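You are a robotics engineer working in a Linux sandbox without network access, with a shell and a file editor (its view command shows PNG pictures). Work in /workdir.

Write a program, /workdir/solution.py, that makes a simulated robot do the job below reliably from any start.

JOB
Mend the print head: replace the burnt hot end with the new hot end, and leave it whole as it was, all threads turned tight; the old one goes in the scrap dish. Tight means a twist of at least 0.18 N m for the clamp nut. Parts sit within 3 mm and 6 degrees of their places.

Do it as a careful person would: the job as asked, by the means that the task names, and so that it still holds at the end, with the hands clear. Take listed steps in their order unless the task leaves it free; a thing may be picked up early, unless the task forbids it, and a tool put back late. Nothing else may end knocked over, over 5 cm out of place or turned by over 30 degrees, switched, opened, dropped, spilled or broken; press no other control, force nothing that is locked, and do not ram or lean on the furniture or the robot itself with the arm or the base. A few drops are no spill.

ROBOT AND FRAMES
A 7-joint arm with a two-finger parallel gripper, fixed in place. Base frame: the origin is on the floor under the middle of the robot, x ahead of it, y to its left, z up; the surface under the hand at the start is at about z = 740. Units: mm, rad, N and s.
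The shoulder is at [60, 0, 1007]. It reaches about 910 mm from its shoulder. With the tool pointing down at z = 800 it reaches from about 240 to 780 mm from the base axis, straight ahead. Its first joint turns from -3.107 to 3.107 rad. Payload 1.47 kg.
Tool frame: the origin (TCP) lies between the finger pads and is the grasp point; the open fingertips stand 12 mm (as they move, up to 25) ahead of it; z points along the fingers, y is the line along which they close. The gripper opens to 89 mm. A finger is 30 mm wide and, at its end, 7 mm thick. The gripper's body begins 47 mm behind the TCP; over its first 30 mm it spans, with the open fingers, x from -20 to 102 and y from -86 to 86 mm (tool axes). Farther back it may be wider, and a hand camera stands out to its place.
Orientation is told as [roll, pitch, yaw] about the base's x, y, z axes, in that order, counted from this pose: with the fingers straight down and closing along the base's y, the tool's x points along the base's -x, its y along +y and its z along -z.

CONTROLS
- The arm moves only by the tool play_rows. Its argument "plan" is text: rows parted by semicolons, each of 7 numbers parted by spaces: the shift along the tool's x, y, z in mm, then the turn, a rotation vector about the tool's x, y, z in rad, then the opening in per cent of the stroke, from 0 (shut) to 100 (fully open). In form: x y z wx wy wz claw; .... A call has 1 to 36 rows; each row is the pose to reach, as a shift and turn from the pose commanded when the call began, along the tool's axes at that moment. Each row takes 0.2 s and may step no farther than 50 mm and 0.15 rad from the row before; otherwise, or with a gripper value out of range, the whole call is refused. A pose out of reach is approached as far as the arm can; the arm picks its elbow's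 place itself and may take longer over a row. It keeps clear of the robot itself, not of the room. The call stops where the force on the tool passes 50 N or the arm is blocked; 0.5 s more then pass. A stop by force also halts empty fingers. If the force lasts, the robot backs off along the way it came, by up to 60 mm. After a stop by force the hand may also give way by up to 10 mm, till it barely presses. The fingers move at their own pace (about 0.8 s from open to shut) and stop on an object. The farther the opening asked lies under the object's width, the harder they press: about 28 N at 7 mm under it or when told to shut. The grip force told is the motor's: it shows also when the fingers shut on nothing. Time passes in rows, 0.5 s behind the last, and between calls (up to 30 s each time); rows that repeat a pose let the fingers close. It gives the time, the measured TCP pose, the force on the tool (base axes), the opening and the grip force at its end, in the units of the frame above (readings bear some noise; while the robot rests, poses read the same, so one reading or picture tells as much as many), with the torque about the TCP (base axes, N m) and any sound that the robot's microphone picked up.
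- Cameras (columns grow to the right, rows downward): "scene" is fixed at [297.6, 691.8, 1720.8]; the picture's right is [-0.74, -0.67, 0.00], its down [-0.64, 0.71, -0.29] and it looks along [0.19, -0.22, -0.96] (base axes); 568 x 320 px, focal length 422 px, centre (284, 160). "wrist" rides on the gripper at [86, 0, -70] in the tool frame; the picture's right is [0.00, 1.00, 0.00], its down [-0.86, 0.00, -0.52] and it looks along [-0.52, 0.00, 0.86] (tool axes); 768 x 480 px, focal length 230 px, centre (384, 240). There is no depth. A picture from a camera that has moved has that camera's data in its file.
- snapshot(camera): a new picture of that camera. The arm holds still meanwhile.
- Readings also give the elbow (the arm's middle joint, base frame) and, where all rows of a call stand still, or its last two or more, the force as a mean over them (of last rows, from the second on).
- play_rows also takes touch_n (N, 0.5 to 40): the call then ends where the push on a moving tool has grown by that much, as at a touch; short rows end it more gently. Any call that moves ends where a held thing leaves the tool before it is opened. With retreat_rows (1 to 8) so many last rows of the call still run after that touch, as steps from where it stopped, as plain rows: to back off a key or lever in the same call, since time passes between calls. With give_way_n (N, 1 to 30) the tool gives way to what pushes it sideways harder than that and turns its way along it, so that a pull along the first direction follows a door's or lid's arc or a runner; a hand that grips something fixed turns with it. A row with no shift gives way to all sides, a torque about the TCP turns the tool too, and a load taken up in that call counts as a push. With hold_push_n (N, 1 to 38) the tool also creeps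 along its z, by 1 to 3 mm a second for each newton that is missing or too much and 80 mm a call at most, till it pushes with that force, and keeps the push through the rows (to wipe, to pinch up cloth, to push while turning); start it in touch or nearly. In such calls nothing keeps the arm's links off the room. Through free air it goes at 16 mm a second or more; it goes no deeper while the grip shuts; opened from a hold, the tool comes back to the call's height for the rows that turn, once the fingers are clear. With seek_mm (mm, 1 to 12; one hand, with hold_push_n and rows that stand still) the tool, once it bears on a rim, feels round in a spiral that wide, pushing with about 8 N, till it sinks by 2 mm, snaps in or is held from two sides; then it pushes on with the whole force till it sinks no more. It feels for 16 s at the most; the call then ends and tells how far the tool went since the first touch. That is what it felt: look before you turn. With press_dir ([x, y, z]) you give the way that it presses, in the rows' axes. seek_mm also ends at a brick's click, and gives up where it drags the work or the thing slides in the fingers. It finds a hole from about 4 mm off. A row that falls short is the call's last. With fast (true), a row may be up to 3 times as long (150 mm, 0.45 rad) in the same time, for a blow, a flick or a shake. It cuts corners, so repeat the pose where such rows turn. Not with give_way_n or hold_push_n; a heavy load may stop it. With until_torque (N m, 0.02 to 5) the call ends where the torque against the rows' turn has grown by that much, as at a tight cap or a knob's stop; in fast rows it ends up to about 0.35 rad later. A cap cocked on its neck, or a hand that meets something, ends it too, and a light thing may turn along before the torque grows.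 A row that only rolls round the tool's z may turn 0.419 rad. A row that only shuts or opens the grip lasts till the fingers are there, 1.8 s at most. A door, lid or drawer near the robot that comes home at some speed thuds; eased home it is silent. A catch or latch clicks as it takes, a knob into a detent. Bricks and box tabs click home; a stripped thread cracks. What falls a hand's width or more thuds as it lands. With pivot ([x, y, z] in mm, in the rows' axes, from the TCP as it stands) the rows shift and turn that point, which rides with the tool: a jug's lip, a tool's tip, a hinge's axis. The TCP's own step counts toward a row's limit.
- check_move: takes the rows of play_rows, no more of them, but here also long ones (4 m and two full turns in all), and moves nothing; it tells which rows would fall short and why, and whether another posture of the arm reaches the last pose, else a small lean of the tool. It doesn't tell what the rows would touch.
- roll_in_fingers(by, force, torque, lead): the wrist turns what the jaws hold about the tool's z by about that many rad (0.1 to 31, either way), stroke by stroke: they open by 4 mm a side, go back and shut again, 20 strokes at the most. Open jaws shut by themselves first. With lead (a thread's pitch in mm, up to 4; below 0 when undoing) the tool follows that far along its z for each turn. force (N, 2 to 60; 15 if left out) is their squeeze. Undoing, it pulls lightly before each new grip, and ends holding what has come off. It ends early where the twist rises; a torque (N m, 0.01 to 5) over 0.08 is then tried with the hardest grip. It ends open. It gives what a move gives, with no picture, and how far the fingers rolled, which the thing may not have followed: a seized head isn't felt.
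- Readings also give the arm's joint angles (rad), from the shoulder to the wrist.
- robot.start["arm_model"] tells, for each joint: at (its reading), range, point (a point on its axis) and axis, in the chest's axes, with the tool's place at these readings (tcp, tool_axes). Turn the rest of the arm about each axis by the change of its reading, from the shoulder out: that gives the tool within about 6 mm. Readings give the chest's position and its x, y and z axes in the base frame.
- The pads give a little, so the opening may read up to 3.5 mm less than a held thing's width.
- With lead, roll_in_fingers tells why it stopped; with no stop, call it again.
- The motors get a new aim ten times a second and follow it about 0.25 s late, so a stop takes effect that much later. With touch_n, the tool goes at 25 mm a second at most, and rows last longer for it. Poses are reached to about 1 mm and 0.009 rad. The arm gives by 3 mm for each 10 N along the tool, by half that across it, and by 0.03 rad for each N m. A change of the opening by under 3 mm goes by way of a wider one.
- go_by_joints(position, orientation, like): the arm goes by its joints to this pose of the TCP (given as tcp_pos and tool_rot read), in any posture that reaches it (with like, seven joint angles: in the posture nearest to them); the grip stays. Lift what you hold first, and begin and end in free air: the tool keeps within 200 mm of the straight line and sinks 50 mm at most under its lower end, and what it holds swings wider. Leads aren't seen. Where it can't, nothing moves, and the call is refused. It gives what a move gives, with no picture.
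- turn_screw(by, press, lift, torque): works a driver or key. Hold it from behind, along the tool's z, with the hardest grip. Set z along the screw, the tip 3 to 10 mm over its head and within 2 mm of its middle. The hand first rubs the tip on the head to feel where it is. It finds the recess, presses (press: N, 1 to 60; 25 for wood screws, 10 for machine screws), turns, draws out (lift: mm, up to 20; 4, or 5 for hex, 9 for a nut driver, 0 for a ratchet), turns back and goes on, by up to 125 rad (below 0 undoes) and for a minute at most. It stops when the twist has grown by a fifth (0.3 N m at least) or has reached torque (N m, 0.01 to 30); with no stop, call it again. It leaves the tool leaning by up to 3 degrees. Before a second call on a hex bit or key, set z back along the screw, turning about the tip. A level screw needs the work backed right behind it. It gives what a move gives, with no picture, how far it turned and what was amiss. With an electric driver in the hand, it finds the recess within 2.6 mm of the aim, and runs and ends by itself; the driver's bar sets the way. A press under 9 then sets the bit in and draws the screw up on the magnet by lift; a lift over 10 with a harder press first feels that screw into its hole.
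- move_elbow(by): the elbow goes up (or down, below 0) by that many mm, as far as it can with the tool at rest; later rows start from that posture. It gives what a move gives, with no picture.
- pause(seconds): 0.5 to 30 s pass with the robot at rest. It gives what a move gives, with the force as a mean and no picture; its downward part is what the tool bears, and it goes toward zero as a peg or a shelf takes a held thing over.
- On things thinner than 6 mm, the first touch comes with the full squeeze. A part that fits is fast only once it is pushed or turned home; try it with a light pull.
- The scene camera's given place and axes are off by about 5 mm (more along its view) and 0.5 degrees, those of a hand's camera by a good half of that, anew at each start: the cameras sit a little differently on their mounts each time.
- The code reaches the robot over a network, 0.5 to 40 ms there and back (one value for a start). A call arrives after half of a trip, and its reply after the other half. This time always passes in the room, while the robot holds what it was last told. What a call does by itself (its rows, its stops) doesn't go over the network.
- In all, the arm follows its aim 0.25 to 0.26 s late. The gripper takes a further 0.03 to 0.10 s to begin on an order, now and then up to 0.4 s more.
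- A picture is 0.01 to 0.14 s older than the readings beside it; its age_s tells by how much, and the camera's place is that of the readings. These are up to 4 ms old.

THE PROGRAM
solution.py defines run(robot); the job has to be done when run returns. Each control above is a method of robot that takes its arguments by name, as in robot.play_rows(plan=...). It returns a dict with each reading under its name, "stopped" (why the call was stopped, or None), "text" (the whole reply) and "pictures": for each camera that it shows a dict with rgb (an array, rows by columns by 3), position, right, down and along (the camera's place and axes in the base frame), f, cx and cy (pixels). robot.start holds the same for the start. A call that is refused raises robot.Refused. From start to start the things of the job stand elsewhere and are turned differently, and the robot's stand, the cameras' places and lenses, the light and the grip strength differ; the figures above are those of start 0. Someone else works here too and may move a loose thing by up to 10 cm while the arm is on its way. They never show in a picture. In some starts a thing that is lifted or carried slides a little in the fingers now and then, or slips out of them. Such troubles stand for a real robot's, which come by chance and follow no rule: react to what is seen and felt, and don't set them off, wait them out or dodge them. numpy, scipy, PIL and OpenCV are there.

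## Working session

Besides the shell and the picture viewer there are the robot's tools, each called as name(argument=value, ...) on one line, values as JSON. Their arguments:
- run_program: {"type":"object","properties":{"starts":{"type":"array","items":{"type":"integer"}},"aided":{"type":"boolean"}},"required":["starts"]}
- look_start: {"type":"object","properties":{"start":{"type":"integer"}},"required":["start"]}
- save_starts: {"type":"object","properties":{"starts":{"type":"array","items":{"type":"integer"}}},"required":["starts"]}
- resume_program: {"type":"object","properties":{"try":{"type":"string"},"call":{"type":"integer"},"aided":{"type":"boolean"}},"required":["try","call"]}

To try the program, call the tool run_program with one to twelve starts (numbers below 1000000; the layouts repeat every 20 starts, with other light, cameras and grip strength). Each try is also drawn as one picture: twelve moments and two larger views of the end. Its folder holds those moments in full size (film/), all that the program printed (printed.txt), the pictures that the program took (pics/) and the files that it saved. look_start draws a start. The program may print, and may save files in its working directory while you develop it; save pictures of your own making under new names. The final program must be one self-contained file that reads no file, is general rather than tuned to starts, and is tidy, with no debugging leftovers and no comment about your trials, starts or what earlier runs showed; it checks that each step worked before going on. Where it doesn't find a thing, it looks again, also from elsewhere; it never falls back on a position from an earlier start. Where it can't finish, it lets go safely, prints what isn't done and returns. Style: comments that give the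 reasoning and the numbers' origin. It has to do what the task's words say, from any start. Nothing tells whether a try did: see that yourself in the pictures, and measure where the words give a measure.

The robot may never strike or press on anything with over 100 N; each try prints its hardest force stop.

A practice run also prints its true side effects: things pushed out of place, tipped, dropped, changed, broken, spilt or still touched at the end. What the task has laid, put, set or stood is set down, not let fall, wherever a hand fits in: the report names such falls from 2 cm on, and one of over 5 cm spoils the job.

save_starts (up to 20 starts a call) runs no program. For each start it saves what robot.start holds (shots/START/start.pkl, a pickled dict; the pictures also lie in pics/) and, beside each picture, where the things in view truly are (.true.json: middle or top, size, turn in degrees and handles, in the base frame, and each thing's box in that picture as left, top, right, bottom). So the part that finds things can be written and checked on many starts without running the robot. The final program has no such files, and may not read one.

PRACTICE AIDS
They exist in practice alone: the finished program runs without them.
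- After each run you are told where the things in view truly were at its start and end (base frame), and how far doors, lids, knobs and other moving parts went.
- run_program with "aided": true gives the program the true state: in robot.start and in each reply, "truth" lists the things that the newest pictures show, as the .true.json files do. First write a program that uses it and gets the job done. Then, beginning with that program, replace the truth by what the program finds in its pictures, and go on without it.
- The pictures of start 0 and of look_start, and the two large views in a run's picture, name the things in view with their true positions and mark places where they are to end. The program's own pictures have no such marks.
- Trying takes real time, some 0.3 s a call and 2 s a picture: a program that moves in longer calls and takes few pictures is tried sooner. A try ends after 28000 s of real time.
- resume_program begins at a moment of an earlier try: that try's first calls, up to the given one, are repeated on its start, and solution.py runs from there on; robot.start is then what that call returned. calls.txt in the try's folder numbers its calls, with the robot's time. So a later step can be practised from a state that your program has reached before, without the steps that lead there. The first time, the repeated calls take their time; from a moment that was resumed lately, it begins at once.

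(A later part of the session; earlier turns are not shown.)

run_program(starts=[1000,1001,1002,1004,1005,1007], aided=true)

```text
start 1000: the program ran to its end; ended at 831 s after 150 calls; force stops 0; side effects: none; picture: runs/037_start1000/film.png
truly, at the start (base frame, mm): print head stand middle [444.0, 488.0, 765.0], turned -101.0 degrees; new hot end middle [647.0, 585.0, 747.0], turned -164.0 degrees; clamp bar middle [444.0, 488.0, 780.0], turned -101.0 degrees; cooling fan middle [444.0, 488.0, 785.0], turned -101.0 degrees; fan cowl middle [444.0, 488.0, 779.0], turned -101.0 degrees; burnt hot end middle [434.0, 489.0, 765.0], turned -101.0 degrees; dish top [494.0, 288.0, 744.0], turned -131.0 degrees; scrap dish middle [494.0, 288.0, 754.0], turned -131.0 degrees; print head leaflet middle [656.0, 219.0, 873.0], turned -136.0 degrees
truly, at the end (base frame, mm): print head stand middle [443.0, 488.0, 765.0], turned -101.0 degrees; new hot end middle [647.0, 585.0, 747.0], turned -164.0 degrees; clamp bar middle [442.0, 488.0, 780.0], turned -102.0 degrees; cooling fan middle [375.0, 321.0, 745.0], turned -108.0 degrees; clamp nut middle [451.0, 531.0, 787.0], turned -179.0 degrees; clamp nut middle [434.0, 445.0, 787.0], turned -101.0 degrees; fan cowl middle [248.0, 409.0, 761.0], turned -88.0 degrees; burnt hot end middle [433.0, 489.0, 765.0], turned -102.0 degrees; scrap dish middle [494.0, 288.0, 754.0], turned -131.0 degrees; short spacer middle [675.0, 753.0, 745.0], turned -135.0 degrees; short spacer middle [711.0, 718.0, 745.0], turned -135.0 degrees; long spacer middle [746.0, 683.0, 751.0], turned -135.0 degrees; print head leaflet middle [656.0, 219.0, 873.0], turned -136.0 degrees; thumb nut middle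 [785.0, 644.0, 747.0], turned -135.0 degrees; pillar middle [710.0, 789.0, 757.0], turned -135.0 degrees; pillar middle [746.0, 753.0, 757.0], turned -135.0 degrees
0.36 T@-61 T@-66 T@-66 pop
0.45 -@-67 T@-70 -@-74 pop
0.36 T@-71 T@-72 T@-72 pop
0.45 T@-70 T@-72 T@-74 pop
0.9 -@-76 -@-78 pop
The new hot end is in, the head is whole and tight, and the burnt one is in the scrap dish.

start 1001: the program ran to its end; ended at 841 s after 136 calls; force stops 0; side effects: none; picture: runs/037_start1001/film.png
truly, at the start (base frame, mm): print head stand middle [527.0, 13.0, 765.0], turned -126.0 degrees; new hot end middle [529.0, 304.0, 747.0], turned -122.0 degrees; clamp bar middle [527.0, 13.0, 780.0], turned -126.0 degrees; cooling fan middle [527.0, 13.0, 785.0], turned -126.0 degrees; fan cowl middle [527.0, 13.0, 779.0], turned -126.0 degrees; burnt hot end middle [519.0, 19.0, 765.0], turned -126.0 degrees; dish top [687.0, -32.0, 744.0], turned -87.0 degrees; scrap dish middle [687.0, -32.0, 754.0], turned -87.0 degrees
truly, at the end (base frame, mm): print head stand middle [526.0, 13.0, 765.0], turned -125.0 degrees; new hot end middle [529.0, 304.0, 747.0], turned -122.0 degrees; clamp bar middle [526.0, 14.0, 780.0], turned -126.0 degrees; cooling fan middle [480.0, -159.0, 745.0], turned -148.0 degrees; clamp nut middle [552.0, 49.0, 787.0], turned 163.0 degrees; clamp nut middle [501.0, -23.0, 787.0], turned -125.0 degrees; fan cowl middle [451.0, 213.0, 761.0], turned -99.0 degrees; burnt hot end middle [518.0, 19.0, 765.0], turned -125.0 degrees; dish top [687.0, -32.0, 744.0], turned -87.0 degrees; scrap dish middle [687.0, -32.0, 754.0], turned -87.0 degrees; print head leaflet middle [855.0, 56.0, 873.0], turned -89.0 degrees
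0.36 T@-60 T@-60 T@-62 pop
0.45 T@-60 T@-63 s0.34@-63 pop
0.36 T@-62 T@-62 T@-65 pop
0.45 T@-63 T@-67 s0.41@-69 pop
0.9 s0.34@-70 s0.46@-72 pop
The new hot end is in, the head is whole and tight, and the burnt one is in the scrap dish.

start 1002: the program ran to its end; ended at 1017 s after 163 calls; force stops 0; side effects: none; picture: runs/037_start1002/film.png
truly, at the start (base frame, mm): print head stand middle [602.0, -74.0, 765.0], turned -99.0 degrees; new hot end middle [536.0, 239.0, 747.0], turned 75.0 degrees; cooling fan middle [602.0, -74.0, 785.0], turned -99.0 degrees; fan cowl middle [602.0, -74.0, 779.0], turned -99.0 degrees; burnt hot end middle [593.0, -72.0, 765.0], turned -99.0 degrees; dish top [791.0, -44.0, 744.0], turned -88.0 degrees
truly, at the end (base frame, mm): print head stand middle [601.0, -73.0, 765.0], turned -99.0 degrees; new hot end middle [536.0, 239.0, 747.0], turned 75.0 degrees; clamp bar middle [601.0, -73.0, 780.0], turned -99.0 degrees; cooling fan middle [466.0, -194.0, 745.0], turned -116.0 degrees; clamp nut middle [608.0, -30.0, 787.0], turned 176.0 degrees; clamp nut middle [595.0, -117.0, 787.0], turned -98.0 degrees; fan cowl middle [498.0, 110.0, 761.0], turned -77.0 degrees; burnt hot end middle [592.0, -72.0, 765.0], turned -99.0 degrees; dish top [791.0, -44.0, 744.0], turned -88.0 degrees; scrap dish middle [791.0, -44.0, 754.0], turned -88.0 degrees; print head leaflet middle [970.0, -7.0, 873.0], turned -91.0 degrees
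0.36 -@-67 T@-69 T@-72 pop
0.45 -@-74 -@-77 -@-79 pop
0.36 T@-78 -@-80 T@-83 pop
0.45 T@-82 T@-83 T@-84 pop
0.9 s0.47@-84 s0.54@-85 pop
The new hot end is in, the head is whole and tight, and the burnt one is in the scrap dish.

start 1004: the program ran to its end; ended at 1022 s after 162 calls; force stops 0; side effects: none; picture: runs/037_start1004/film.png
truly, at the start (base frame, mm): print head stand middle [463.0, 393.0, 765.0], turned -56.0 degrees; new hot end middle [507.0, 563.0, 747.0], turned 129.0 degrees; cooling fan middle [463.0, 393.0, 785.0], turned -56.0 degrees; fan cowl middle [463.0, 393.0, 779.0], turned -56.0 degrees; burnt hot end middle [455.0, 387.0, 765.0], turned -56.0 degrees; dish top [651.0, 273.0, 744.0], turned -70.0 degrees; scrap dish middle [651.0, 273.0, 754.0], turned -70.0 degrees
truly, at the end (base frame, mm): print head stand middle [462.0, 393.0, 765.0], turned -55.0 degrees; new hot end middle [507.0, 563.0, 747.0], turned 129.0 degrees; clamp bar middle [461.0, 393.0, 780.0], turned -56.0 degrees; cooling fan middle [283.0, 389.0, 745.0], turned -40.0 degrees; clamp nut middle [437.0, 430.0, 787.0], turned -138.0 degrees; clamp nut middle [487.0, 357.0, 787.0], turned -55.0 degrees; fan cowl middle [472.0, 180.0, 761.0], turned -77.0 degrees; burnt hot end middle [454.0, 388.0, 765.0], turned -56.0 degrees; dish top [651.0, 273.0, 744.0], turned -70.0 degrees; scrap dish middle [651.0, 273.0, 754.0], turned -70.0 degrees; short spacer middle [495.0, 760.0, 745.0], turned -90.0 degrees; long spacer middle [595.0, 760.0, 751.0], turned -90.0 degrees; pillar middle [495.0, 810.0, 757.0], turned -90.0 degrees; pillar middle [545.0, 810.0, 757.0], turned -90.0 degrees; thumb nut middle [650.0, 760.0, 747.0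], turned -90.0 degrees; print head leaflet middle [870.0, 370.0, 873.0], turned -87.0 degrees
0.36 T@-63 -@-68 T@-71 pop
0.45 -@-72 s0.40@-73 -@-77 pop
0.36 T@-76 -@-78 T@-79 pop
0.45 T@-77 -@-79 s0.34@-80 pop
0.9 s0.37@-82 s0.39@-83 pop
The new hot end is in, the head is whole and tight, and the burnt one is in the scrap dish.

start 1005: the program ran to its end; ended at 813 s after 148 calls; force stops 0; side effects: none; picture: runs/037_start1005/film.png
truly, at the start (base frame, mm): print head stand middle [720.0, 237.0, 765.0], turned -86.0 degrees; new hot end middle [625.0, 385.0, 747.0], turned -169.0 degrees; cooling fan middle [720.0, 237.0, 785.0], turned -86.0 degrees; fan cowl middle [720.0, 237.0, 779.0], turned -86.0 degrees; burnt hot end middle [710.0, 237.0, 765.0], turned -86.0 degrees; dish top [641.0, 9.0, 744.0], turned -74.0 degrees; scrap dish middle [641.0, 9.0, 754.0], turned -74.0 degrees
truly, at the end (base frame, mm): print head stand middle [719.0, 238.0, 765.0], turned -86.0 degrees; new hot end middle [625.0, 385.0, 747.0], turned -169.0 degrees; clamp bar middle [719.0, 238.0, 780.0], turned -86.0 degrees; cooling fan middle [584.0, 125.0, 745.0], turned -92.0 degrees; clamp nut middle [716.0, 282.0, 787.0], turned -163.0 degrees; clamp nut middle [722.0, 194.0, 787.0], turned -86.0 degrees; fan cowl middle [508.0, 237.0, 761.0], turned -78.0 degrees; burnt hot end middle [709.0, 237.0, 765.0], turned -86.0 degrees; dish top [641.0, 9.0, 744.0], turned -74.0 degrees; print head leaflet middle [917.0, 147.0, 873.0], turned -92.0 degrees; scrap dish middle [641.0, 9.0, 754.0], turned -74.0 degrees; thumb nut middle [700.0, 560.0, 747.0], turned -90.0 degrees; long spacer middle [645.0, 560.0, 751.0], turned -90.0 degrees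; short spacer middle [595.0, 560.0, 745.0], turned -90.0 degrees; short spacer middle [545.0, 560.0, 745.0], turned -90.0 degrees; pillar middle [695.0, 610.0, 757.0], turned -90.0 degrees
0.36 T@-65 T@-66 T@-66 pop
0.45 -@-68 T@-70 T@-72 pop
0.36 T@-70 T@-70 T@-70 pop
0.45 s0.44@-68 s0.43@-72 T@-75 pop
0.9 s0.40@-75 s0.37@-77 pop
The new hot end is in, the head is whole and tight, and the burnt one is in the scrap dish.

start 1007: the program ran to its end; ended at 979 s after 153 calls; force stops 0; side effects: none; picture: runs/037_start1007/film.png
truly, at the start (base frame, mm): print head stand middle [492.0, 137.0, 765.0], turned -72.0 degrees; new hot end middle [678.0, 94.0, 747.0], turned -160.0 degrees; cooling fan middle [493.0, 137.0, 785.0], turned -72.0 degrees; fan cowl middle [492.0, 137.0, 779.0], turned -72.0 degrees; burnt hot end middle [483.0, 134.0, 765.0], turned -72.0 degrees; dish top [578.0, -90.0, 744.0], turned -64.0 degrees; pillar middle [495.0, 460.0, 757.0], turned -90.0 degrees; short spacer middle [495.0, 410.0, 745.0], turned -90.0 degrees; pillar middle [545.0, 460.0, 757.0], turned -90.0 degrees; short spacer middle [545.0, 410.0, 745.0], turned -90.0 degrees; long spacer middle [595.0, 410.0, 751.0], turned -90.0 degrees; pillar middle [595.0, 460.0, 757.0], turned -90.0 degrees; pillar middle [645.0, 460.0, 757.0], turned -90.0 degrees
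truly, at the end (base frame, mm): print head stand middle [491.0, 138.0, 765.0], turned -71.0 degrees; new hot end middle [678.0, 94.0, 747.0], turned -160.0 degrees; clamp bar middle [491.0, 138.0, 780.0], turned -72.0 degrees; cooling fan middle [456.0, -38.0, 745.0], turned -96.0 degrees; clamp nut middle [477.0, 180.0, 787.0], turned -151.0 degrees; clamp nut middle [505.0, 97.0, 787.0], turned -71.0 degrees; fan cowl middle [380.0, 317.0, 761.0], turned -45.0 degrees; burnt hot end middle [482.0, 135.0, 765.0], turned -72.0 degrees; dish top [578.0, -90.0, 744.0], turned -64.0 degrees; short spacer middle [495.0, 410.0, 745.0], turned -90.0 degrees; short spacer middle [545.0, 410.0, 745.0], turned -90.0 degrees; long spacer middle [595.0, 410.0, 751.0], turned -90.0 degrees; pillar middle [495.0, 460.0, 757.0], turned -90.0 degrees; pillar middle [545.0, 460.0, 757.0], turned -90.0 degrees; thumb nut middle [650.0, 410.0, 747.0], turned -90.0 degrees; scrap dish middle [578.0, -90.0, 754.0], turned -64.0 degrees
0.36 T@-60 T@-57 -@-64 pop
0.45 T@-61 -@-66 T@-68 pop
0.36 T@-66 -@-70 T@-73 pop
0.45 T@-72 T@-73 -@-76 pop
0.9 -@-78 -@-80 pop
The new hot end is in, the head is whole and tight, and the burnt one is in the scrap dish.
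```

```bash
cd /workdir && python3 dev/final.py && cmp solution.py /tmp/final_032.py && echo same
```

```text
unused {'run': 1746, '_': 497}
undefined []
unused local candidates {'score'}
1757 lines
same
```

run_program(starts=[1012,1013,1014,1015,1016,1017,1018,1019,2020,2021,2022,2023], aided=false)

```text
start 1012: the program ran to its end; ended at 820 s after 269 calls; force stops 0; side effects: none; picture: runs/038_start1012/film.png
truly, at the start (base frame, mm): print head stand middle [535.0, 82.0, 765.0], turned -87.0 degrees; new hot end middle [525.0, 384.0, 747.0], turned -84.0 degrees; clamp bar middle [535.0, 82.0, 780.0], turned -87.0 degrees; cooling fan middle [535.0, 82.0, 785.0], turned -87.0 degrees; fan cowl middle [535.0, 82.0, 779.0], turned -87.0 degrees; burnt hot end middle [526.0, 81.0, 765.0], turned -87.0 degrees; dish top [690.0, 41.0, 744.0], turned -95.0 degrees; scrap dish middle [690.0, 41.0, 754.0], turned -95.0 degrees
truly, at the end (base frame, mm): print head stand middle [534.0, 81.0, 765.0], turned -87.0 degrees; new hot end middle [525.0, 81.0, 765.0], turned -87.0 degrees; clamp bar middle [534.0, 81.0, 780.0], turned -88.0 degrees; cooling fan middle [534.0, 82.0, 785.0], turned -87.0 degrees; fan cowl middle [534.0, 81.0, 779.0], turned -87.0 degrees; burnt hot end middle [688.0, 39.0, 751.0], turned 175.0 degrees; dish top [690.0, 41.0, 744.0], turned -95.0 degrees; scrap dish middle [690.0, 41.0, 754.0], turned -95.0 degrees; print head leaflet middle [865.0, 98.0, 873.0], turned -87.0 degrees
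The new hot end is in, the head is whole and tight, and the burnt one is in the scrap dish.

start 1013: the program ran to its end; ended at 695 s after 244 calls; force stops 0; side effects: none; picture: runs/038_start1013/film.png
truly, at the start (base frame, mm): print head stand middle [619.0, 239.0, 765.0], turned -99.0 degrees; new hot end middle [596.0, 408.0, 747.0], turned 73.0 degrees; cooling fan middle [619.0, 239.0, 785.0], turned -99.0 degrees; fan cowl middle [619.0, 239.0, 779.0], turned -99.0 degrees; burnt hot end middle [610.0, 241.0, 765.0], turned -99.0 degrees; dish top [792.0, 119.0, 744.0], turned -76.0 degrees; short spacer middle [595.0, 510.0, 745.0], turned -90.0 degrees; pillar middle [595.0, 560.0, 757.0], turned -90.0 degrees
truly, at the end (base frame, mm): print head stand middle [619.0, 239.0, 765.0], turned -99.0 degrees; new hot end middle [610.0, 240.0, 765.0], turned -99.0 degrees; clamp bar middle [619.0, 239.0, 780.0], turned -100.0 degrees; cooling fan middle [619.0, 239.0, 785.0], turned -99.0 degrees; fan cowl middle [619.0, 239.0, 779.0], turned -99.0 degrees; burnt hot end middle [792.0, 118.0, 751.0], turned 14.0 degrees; dish top [792.0, 119.0, 744.0], turned -76.0 degrees; scrap dish middle [792.0, 119.0, 754.0], turned -76.0 degrees; short spacer middle [645.0, 510.0, 745.0], turned -90.0 degrees; short spacer middle [595.0, 510.0, 745.0], turned -90.0 degrees; long spacer middle [695.0, 510.0, 751.0], turned -90.0 degrees; thumb nut middle [750.0, 510.0, 747.0], turned -90.0 degrees; pillar middle [645.0, 560.0, 757.0], turned -90.0 degrees; pillar middle [595.0, 560.0, 757.0], turned -90.0 degrees; pillar middle [695.0, 560.0, 757.0], turned -90.0 degrees; print head leaflet middle [968.0, 123.0, 873.0], turned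 -89.0 degrees
The new hot end is in, the head is whole and tight, and the burnt one is in the scrap dish.

start 1014: the program ran to its end; ended at 829 s after 263 calls; force stops 0; side effects: none; picture: runs/038_start1014/film.png
truly, at the start (base frame, mm): print head stand middle [611.0, 337.0, 765.0], turned -143.0 degrees; new hot end middle [671.0, 179.0, 747.0], turned 92.0 degrees; cooling fan middle [611.0, 337.0, 785.0], turned -143.0 degrees; fan cowl middle [611.0, 337.0, 779.0], turned -143.0 degrees; burnt hot end middle [605.0, 345.0, 765.0], turned -143.0 degrees; dish top [648.0, 26.0, 744.0], turned -108.0 degrees
truly, at the end (base frame, mm): print head stand middle [610.0, 337.0, 765.0], turned -144.0 degrees; new hot end middle [604.0, 344.0, 765.0], turned -143.0 degrees; clamp bar middle [610.0, 337.0, 780.0], turned -144.0 degrees; cooling fan middle [610.0, 337.0, 785.0], turned -144.0 degrees; fan cowl middle [610.0, 337.0, 779.0], turned -143.0 degrees; burnt hot end middle [649.0, 27.0, 751.0], turned -18.0 degrees; dish top [648.0, 26.0, 744.0], turned -108.0 degrees; long spacer middle [645.0, 560.0, 751.0], turned -90.0 degrees; short spacer middle [595.0, 560.0, 745.0], turned -90.0 degrees; short spacer middle [545.0, 560.0, 745.0], turned -90.0 degrees; thumb nut middle [700.0, 560.0, 747.0], turned -90.0 degrees; pillar middle [595.0, 610.0, 757.0], turned -90.0 degrees; pillar middle [645.0, 610.0, 757.0], turned -90.0 degrees; pillar middle [545.0, 610.0, 757.0], turned -90.0 degrees; pillar middle [695.0, 610.0, 757.0], turned -90.0 degrees; thumb nut middle [750.0, 605.0, 747.0], turned -90.0 degrees
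The new hot end is in, the head is whole and tight, and the burnt one is in the scrap dish.

start 1015: the program ran to its end; ended at 728 s after 247 calls; force stops 0; side effects: none; picture: runs/038_start1015/film.png
truly, at the start (base frame, mm): print head stand middle [538.0, 91.0, 765.0], turned -121.0 degrees; new hot end middle [520.0, 260.0, 747.0], turned -54.0 degrees; clamp bar middle [538.0, 91.0, 780.0], turned -121.0 degrees; cooling fan middle [538.0, 91.0, 785.0], turned -121.0 degrees; fan cowl middle [538.0, 91.0, 779.0], turned -121.0 degrees; burnt hot end middle [530.0, 96.0, 765.0], turned -121.0 degrees; dish top [634.0, -190.0, 744.0], turned -110.0 degrees; scrap dish middle [634.0, -190.0, 754.0], turned -110.0 degrees
truly, at the end (base frame, mm): print head stand middle [537.0, 91.0, 765.0], turned -120.0 degrees; new hot end middle [529.0, 96.0, 765.0], turned -120.0 degrees; clamp bar middle [538.0, 91.0, 780.0], turned -120.0 degrees; cooling fan middle [537.0, 91.0, 785.0], turned -120.0 degrees; fan cowl middle [537.0, 91.0, 779.0], turned -120.0 degrees; burnt hot end middle [633.0, -189.0, 751.0], turned -20.0 degrees; dish top [634.0, -190.0, 744.0], turned -110.0 degrees; short spacer middle [545.0, 360.0, 745.0], turned -90.0 degrees; long spacer middle [595.0, 360.0, 751.0], turned -90.0 degrees; short spacer middle [495.0, 360.0, 745.0], turned -90.0 degrees; thumb nut middle [650.0, 360.0, 747.0], turned -90.0 degrees; scrap dish middle [634.0, -190.0, 754.0], turned -110.0 degrees; pillar middle [545.0, 410.0, 757.0], turned -90.0 degrees; pillar middle [495.0, 410.0, 757.0], turned -90.0 degrees; pillar middle [595.0, 410.0, 757.0], turned -90.0 degrees; print head leaflet middle [871.0, -54.0, 873.0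], turned -89.0 degrees
The new hot end is in, the head is whole and tight, and the burnt one is in the scrap dish.

start 1016: the program ran to its end; ended at 838 s after 274 calls; force stops 0; side effects: none; picture: runs/038_start1016/film.png
truly, at the start (base frame, mm): print head stand middle [567.0, 86.0, 765.0], turned -59.0 degrees; new hot end middle [716.0, 314.0, 747.0], turned -102.0 degrees; cooling fan middle [567.0, 86.0, 785.0], turned -59.0 degrees; fan cowl middle [567.0, 86.0, 779.0], turned -59.0 degrees; burnt hot end middle [559.0, 81.0, 765.0], turned -59.0 degrees; dish top [732.0, 62.0, 744.0], turned -102.0 degrees
truly, at the end (base frame, mm): print head stand middle [567.0, 86.0, 765.0], turned -59.0 degrees; new hot end middle [559.0, 81.0, 765.0], turned -59.0 degrees; clamp bar middle [566.0, 85.0, 780.0], turned -59.0 degrees; cooling fan middle [566.0, 86.0, 785.0], turned -59.0 degrees; fan cowl middle [567.0, 86.0, 779.0], turned -59.0 degrees; burnt hot end middle [733.0, 61.0, 751.0], turned 167.0 degrees; dish top [732.0, 62.0, 744.0], turned -102.0 degrees; scrap dish middle [732.0, 62.0, 754.0], turned -102.0 degrees; print head leaflet middle [923.0, 87.0, 873.0], turned -89.0 degrees
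The new hot end is in, the head is whole and tight, and the burnt one is in the scrap dish.

start 1017: the program ran to its end; ended at 679 s after 261 calls; force stops 0; side effects: none; picture: runs/038_start1017/film.png
truly, at the start (base frame, mm): print head stand middle [720.0, 162.0, 765.0], turned -89.0 degrees; new hot end middle [541.0, 201.0, 747.0], turned -61.0 degrees; cooling fan middle [720.0, 162.0, 785.0], turned -89.0 degrees; fan cowl middle [720.0, 162.0, 779.0], turned -89.0 degrees; burnt hot end middle [710.0, 162.0, 765.0], turned -89.0 degrees; dish top [766.0, -72.0, 744.0], turned -56.0 degrees
truly, at the end (base frame, mm): print head stand middle [719.0, 162.0, 765.0], turned -89.0 degrees; new hot end middle [710.0, 162.0, 765.0], turned -89.0 degrees; clamp bar middle [719.0, 162.0, 780.0], turned -89.0 degrees; cooling fan middle [718.0, 162.0, 785.0], turned -89.0 degrees; fan cowl middle [719.0, 162.0, 779.0], turned -89.0 degrees; burnt hot end middle [765.0, -71.0, 751.0], turned 33.0 degrees; dish top [766.0, -72.0, 744.0], turned -56.0 degrees; print head leaflet middle [955.0, 6.0, 873.0], turned -89.0 degrees; scrap dish middle [766.0, -72.0, 754.0], turned -56.0 degrees; long spacer middle [695.0, 410.0, 751.0], turned -90.0 degrees; thumb nut middle [750.0, 410.0, 747.0], turned -90.0 degrees; pillar middle [695.0, 460.0, 757.0], turned -90.0 degrees; pillar middle [745.0, 460.0, 757.0], turned -90.0 degrees; pillar middle [645.0, 460.0, 757.0], turned -90.0 degrees; thumb nut middle [800.0, 455.0, 747.0], turned -90.0 degrees; pillar middle [595.0, 460.0, 757.0], turned -90.0 degrees
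Trying again: the clamp bar slipped out of the fingers.
The new hot end is in, the head is whole and tight, and the burnt one is in the scrap dish.

start 1018: the program ran to its end; ended at 742 s after 265 calls; force stops 0; side effects: none; picture: runs/038_start1018/film.png
truly, at the start (base frame, mm): print head stand middle [662.0, 206.0, 765.0], turned -109.0 degrees; new hot end middle [483.0, 164.0, 747.0], turned 154.0 degrees; cooling fan middle [662.0, 206.0, 785.0], turned -109.0 degrees; fan cowl middle [662.0, 206.0, 779.0], turned -109.0 degrees; burnt hot end middle [653.0, 209.0, 765.0], turned -109.0 degrees; dish top [676.0, -100.0, 744.0], turned -122.0 degrees; scrap dish middle [676.0, -100.0, 754.0], turned -122.0 degrees
truly, at the end (base frame, mm): print head stand middle [661.0, 206.0, 765.0], turned -109.0 degrees; new hot end middle [652.0, 210.0, 765.0], turned -109.0 degrees; clamp bar middle [661.0, 206.0, 780.0], turned -109.0 degrees; cooling fan middle [661.0, 206.0, 785.0], turned -109.0 degrees; fan cowl middle [661.0, 206.0, 779.0], turned -109.0 degrees; burnt hot end middle [676.0, -98.0, 751.0], turned -31.0 degrees; dish top [676.0, -100.0, 744.0], turned -122.0 degrees; print head leaflet middle [870.0, 83.0, 873.0], turned -91.0 degrees; scrap dish middle [676.0, -100.0, 754.0], turned -122.0 degrees
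Trying again: the clamp bar slipped out of the fingers.
The new hot end is in, the head is whole and tight, and the burnt one is in the scrap dish.

start 1019: the program ran to its end; ended at 698 s after 262 calls; force stops 0; side effects: none; picture: runs/038_start1019/film.png
truly, at the start (base frame, mm): print head stand middle [598.0, 96.0, 765.0], turned -126.0 degrees; new hot end middle [641.0, 398.0, 747.0], turned 12.0 degrees; cooling fan middle [598.0, 96.0, 785.0], turned -126.0 degrees; fan cowl middle [598.0, 96.0, 779.0], turned -126.0 degrees; burnt hot end middle [590.0, 102.0, 765.0], turned -126.0 degrees; dish top [781.0, 119.0, 744.0], turned -64.0 degrees; short spacer middle [595.0, 510.0, 745.0], turned -90.0 degrees; pillar middle [595.0, 560.0, 757.0], turned -90.0 degrees
truly, at the end (base frame, mm): print head stand middle [597.0, 96.0, 765.0], turned -126.0 degrees; new hot end middle [590.0, 102.0, 765.0], turned -126.0 degrees; clamp bar middle [597.0, 96.0, 780.0], turned -127.0 degrees; cooling fan middle [598.0, 96.0, 785.0], turned -126.0 degrees; fan cowl middle [597.0, 96.0, 779.0], turned -126.0 degrees; burnt hot end middle [781.0, 121.0, 751.0], turned 26.0 degrees; dish top [781.0, 119.0, 744.0], turned -64.0 degrees; scrap dish middle [781.0, 119.0, 754.0], turned -64.0 degrees; print head leaflet middle [983.0, 118.0, 873.0], turned -90.0 degrees
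The new hot end is in, the head is whole and tight, and the burnt one is in the scrap dish.

start 2020: the program ran to its end; ended at 861 s after 298 calls; force stops 0; side effects: none; picture: runs/038_start2020/film.png
truly, at the start (base frame, mm): print head stand middle [444.0, 488.0, 765.0], turned -101.0 degrees; new hot end middle [647.0, 585.0, 747.0], turned -164.0 degrees; clamp bar middle [444.0, 488.0, 780.0], turned -101.0 degrees; cooling fan middle [444.0, 488.0, 785.0], turned -101.0 degrees; clamp nut middle [452.0, 531.0, 787.0], turned -101.0 degrees; fan cowl middle [444.0, 488.0, 779.0], turned -101.0 degrees; burnt hot end middle [434.0, 489.0, 765.0], turned -101.0 degrees; dish top [494.0, 288.0, 744.0], turned -131.0 degrees; print head leaflet middle [656.0, 219.0, 873.0], turned -136.0 degrees; scrap dish middle [494.0, 288.0, 754.0], turned -131.0 degrees
truly, at the end (base frame, mm): print head stand middle [443.0, 487.0, 765.0], turned -101.0 degrees; new hot end middle [434.0, 489.0, 765.0], turned -102.0 degrees; clamp bar middle [443.0, 488.0, 780.0], turned -101.0 degrees; cooling fan middle [444.0, 488.0, 785.0], turned -101.0 degrees; fan cowl middle [443.0, 487.0, 779.0], turned -101.0 degrees; burnt hot end middle [496.0, 289.0, 751.0], turned -41.0 degrees; dish top [494.0, 288.0, 744.0], turned -131.0 degrees; scrap dish middle [494.0, 288.0, 754.0], turned -131.0 degrees; print head leaflet middle [656.0, 219.0, 873.0], turned -136.0 degrees; short spacer middle [711.0, 718.0, 745.0], turned -135.0 degrees; long spacer middle [746.0, 683.0, 751.0], turned -135.0 degrees; thumb nut middle [785.0, 644.0, 747.0], turned -135.0 degrees; pillar middle [781.0, 718.0, 757.0], turned -135.0 degrees
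The new hot end is in, the head is whole and tight, and the burnt one is in the scrap dish.

start 2021: the program ran to its end; ended at 749 s after 261 calls; force stops 0; side effects: none; picture: runs/038_start2021/film.png
truly, at the start (base frame, mm): print head stand middle [527.0, 13.0, 765.0], turned -126.0 degrees; new hot end middle [529.0, 304.0, 747.0], turned -122.0 degrees; cooling fan middle [527.0, 13.0, 785.0], turned -126.0 degrees; fan cowl middle [527.0, 13.0, 779.0], turned -126.0 degrees; burnt hot end middle [519.0, 19.0, 765.0], turned -126.0 degrees; dish top [687.0, -32.0, 744.0], turned -87.0 degrees; scrap dish middle [687.0, -32.0, 754.0], turned -87.0 degrees
truly, at the end (base frame, mm): print head stand middle [526.0, 13.0, 765.0], turned -126.0 degrees; new hot end middle [518.0, 19.0, 765.0], turned -126.0 degrees; clamp bar middle [526.0, 13.0, 780.0], turned -126.0 degrees; cooling fan middle [526.0, 13.0, 785.0], turned -126.0 degrees; fan cowl middle [526.0, 13.0, 779.0], turned -126.0 degrees; burnt hot end middle [690.0, -33.0, 751.0], turned -177.0 degrees; dish top [688.0, -32.0, 744.0], turned -87.0 degrees; scrap dish middle [688.0, -32.0, 754.0], turned -87.0 degrees; print head leaflet middle [855.0, 56.0, 873.0], turned -89.0 degrees
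Trying again: the clamp bar slipped out of the fingers.
The new hot end is in, the head is whole and tight, and the burnt one is in the scrap dish.

start 2022: the program ran to its end; ended at 712 s after 249 calls; force stops 0; side effects: none; picture: runs/038_start2022/film.png
truly, at the start (base frame, mm): print head stand middle [602.0, -74.0, 765.0], turned -99.0 degrees; new hot end middle [536.0, 239.0, 747.0], turned 75.0 degrees; cooling fan middle [602.0, -74.0, 785.0], turned -99.0 degrees; fan cowl middle [602.0, -74.0, 779.0], turned -99.0 degrees; burnt hot end middle [593.0, -72.0, 765.0], turned -99.0 degrees; dish top [791.0, -44.0, 744.0], turned -88.0 degrees
truly, at the end (base frame, mm): print head stand middle [601.0, -74.0, 765.0], turned -99.0 degrees; new hot end middle [592.0, -72.0, 765.0], turned -99.0 degrees; clamp bar middle [601.0, -73.0, 780.0], turned -99.0 degrees; cooling fan middle [601.0, -74.0, 785.0], turned -100.0 degrees; fan cowl middle [601.0, -74.0, 779.0], turned -99.0 degrees; burnt hot end middle [791.0, -43.0, 751.0], turned 2.0 degrees; dish top [791.0, -44.0, 744.0], turned -88.0 degrees; scrap dish middle [791.0, -44.0, 754.0], turned -88.0 degrees; print head leaflet middle [970.0, -7.0, 873.0], turned -91.0 degrees
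The new hot end is in, the head is whole and tight, and the burnt one is in the scrap dish.

start 2023: the program ran to its end; ended at 719 s after 278 calls; force stops 0; side effects: none; picture: runs/038_start2023/film.png
truly, at the start (base frame, mm): print head stand middle [636.0, 58.0, 765.0], turned -98.0 degrees; new hot end middle [464.0, -37.0, 747.0], turned -103.0 degrees; cooling fan middle [636.0, 58.0, 785.0], turned -98.0 degrees; fan cowl middle [636.0, 58.0, 779.0], turned -98.0 degrees; burnt hot end middle [626.0, 59.0, 765.0], turned -98.0 degrees; dish top [570.0, -187.0, 744.0], turned -102.0 degrees; scrap dish middle [570.0, -187.0, 754.0], turned -102.0 degrees
truly, at the end (base frame, mm): print head stand middle [636.0, 58.0, 765.0], turned -98.0 degrees; new hot end middle [626.0, 60.0, 765.0], turned -98.0 degrees; clamp bar middle [636.0, 58.0, 780.0], turned -98.0 degrees; cooling fan middle [635.0, 58.0, 785.0], turned -98.0 degrees; fan cowl middle [636.0, 58.0, 779.0], turned -98.0 degrees; burnt hot end middle [569.0, -184.0, 751.0], turned -12.0 degrees; dish top [570.0, -187.0, 744.0], turned -102.0 degrees; print head leaflet middle [873.0, -35.0, 873.0], turned -91.0 degrees; scrap dish middle [570.0, -187.0, 754.0], turned -102.0 degrees
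Trying again: the burnt hot end slipped out of the fingers.
The new hot end is in, the head is whole and tight, and the burnt one is in the scrap dish.
```

```bash
cd /workdir && cat > dev/nuts.py <<'EOF'
import glob,cv2,numpy as np,sys,os
tiles=[]
for d in sorted(glob.glob('runs/032_*'))+sorted(glob.glob('runs/038_*')):
    L=[l.split() for l in open(d+'/calls.txt') if l[0].isdigit()]
    last=max(int(l[0]) for l in L if l[-1]=='roll_in_fingers')
    pics=sorted(p for p in glob.glob(d+'/pics/*_wrist.png') if int(os.path.basename(p)[:3])>last)
    im=cv2.imread(pics[0]); t=cv2.resize(im[20:420,134:634],(250,200),interpolation=cv2.INTER_AREA)
    cv2.putText(t,d.split('start')[1],(4,16),0,0.55,(0,255,255),2); tiles.append(t)
cv2.imwrite('/tmp/nuts.png',np.vstack([np.hstack(tiles[i:i+6]) for i in range(0,24,6)]))
EOF
python3 dev/nuts.py
```

```text
(no output)
```

View /tmp/nuts.png

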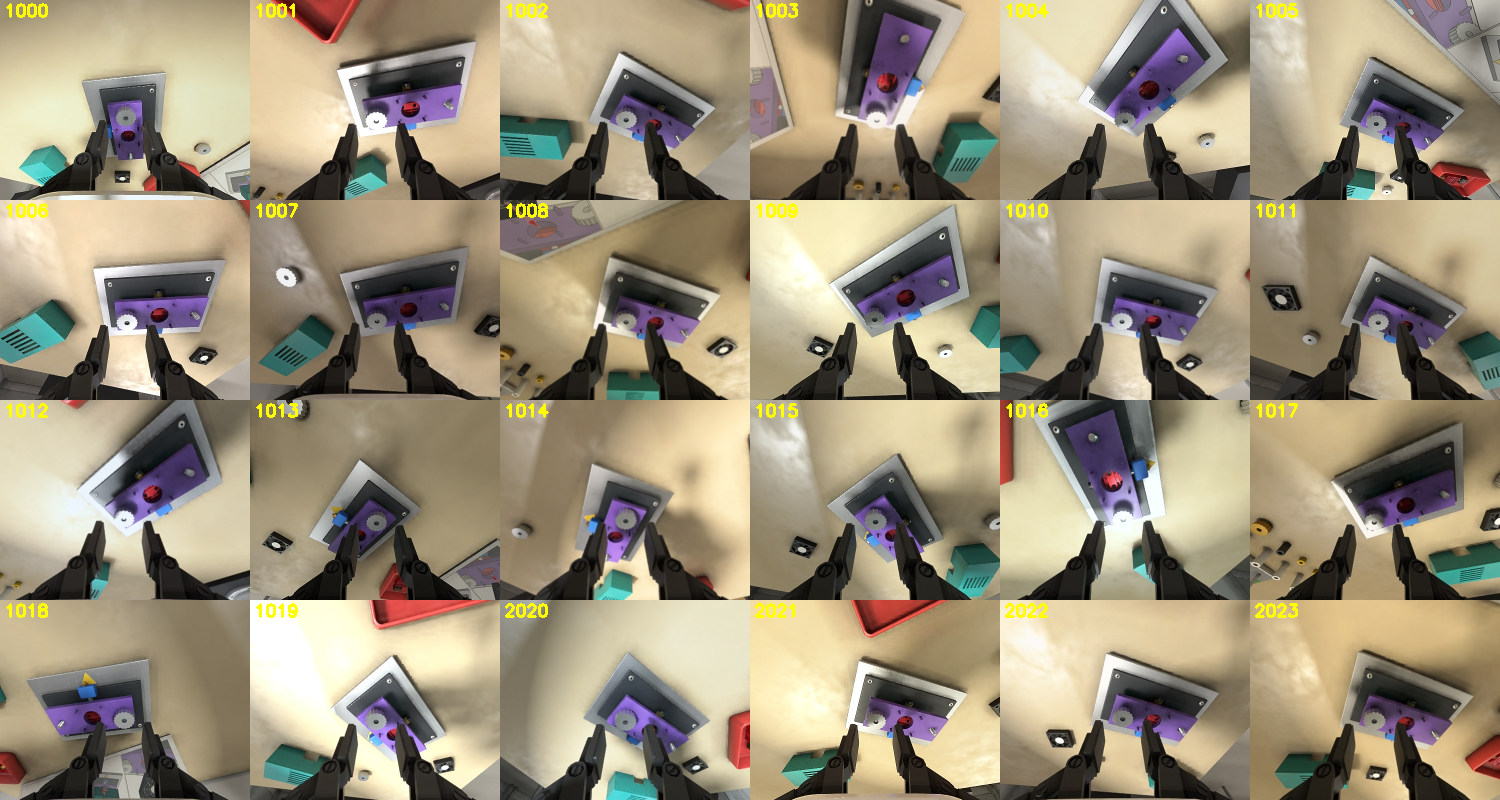

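```bash
cd /workdir && d=runs/032_start1011; head -5 $d/calls.txt; grep -c . $d/calls.txt; grep -E "snapshot|roll" $d/calls.txt | tail -22 | tr '\n' ';'; echo; ls $d/pics/*_wrist.png | xargs -n1 basename | tail -16 | tr '\n' ' '
```

```text
1 2.2 s go_by_joints
2 2.2 s snapshot
3 4.8 s play_rows
4 4.9 s snapshot
5 9.5 s play_rows
264
166 378.1 s snapshot;170 381.9 s snapshot;173 387.4 s snapshot;187 480.1 s roll_in_fingers;189 492.7 s roll_in_fingers;192 495.3 s snapshot;195 501.6 s snapshot;199 505.1 s snapshot;202 510.7 s snapshot;216 642.5 s roll_in_fingers;218 703.5 s roll_in_fingers;221 784.1 s roll_in_fingers;224 786.7 s snapshot;227 792.2 s snapshot;231 795.9 s snapshot;234 801.6 s snapshot;238 805.0 s snapshot;244 812.3 s snapshot;247 816.4 s snapshot;251 820.5 s snapshot;255 827.1 s snapshot;262 838.9 s snapshot;
205_wrist.png 209_wrist.png 231_wrist.png 234_wrist.png 238_wrist.png 242_wrist.png 269_wrist.png 272_wrist.png 276_wrist.png 279_wrist.png 283_wrist.png 289_wrist.png 292_wrist.png 296_wrist.png 301_wrist.png 308_wrist.png 
```

```bash
cd /workdir && cat > dev/nuts.py <<'EOF'
import glob,cv2,numpy as np,sys,os
tiles=[]
for d in sorted(glob.glob('runs/032_*'))+sorted(glob.glob('runs/038_*')):
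    L=[l.split() for l in open(d+'/calls.txt') if l[0].isdigit()]
    last=max(int(l[0]) for l in L if l[-1]=='roll_in_fingers')
    n=sum(l[-1]=='snapshot' and int(l[0])>last for l in L)
    pics=sorted(glob.glob(d+'/pics/*_wrist.png'))[-n:]
    im=cv2.imread(pics[4]); t=cv2.resize(im[20:420,134:634],(250,200),interpolation=cv2.INTER_AREA)
    cv2.putText(t,d.split('start')[1],(4,16),0,0.55,(0,255,255),2); tiles.append(t)
cv2.imwrite('/tmp/nuts.png',np.vstack([np.hstack(tiles[i:i+6]) for i in range(0,24,6)]))
EOF
python3 dev/nuts.py
```

```text
(no output)
```

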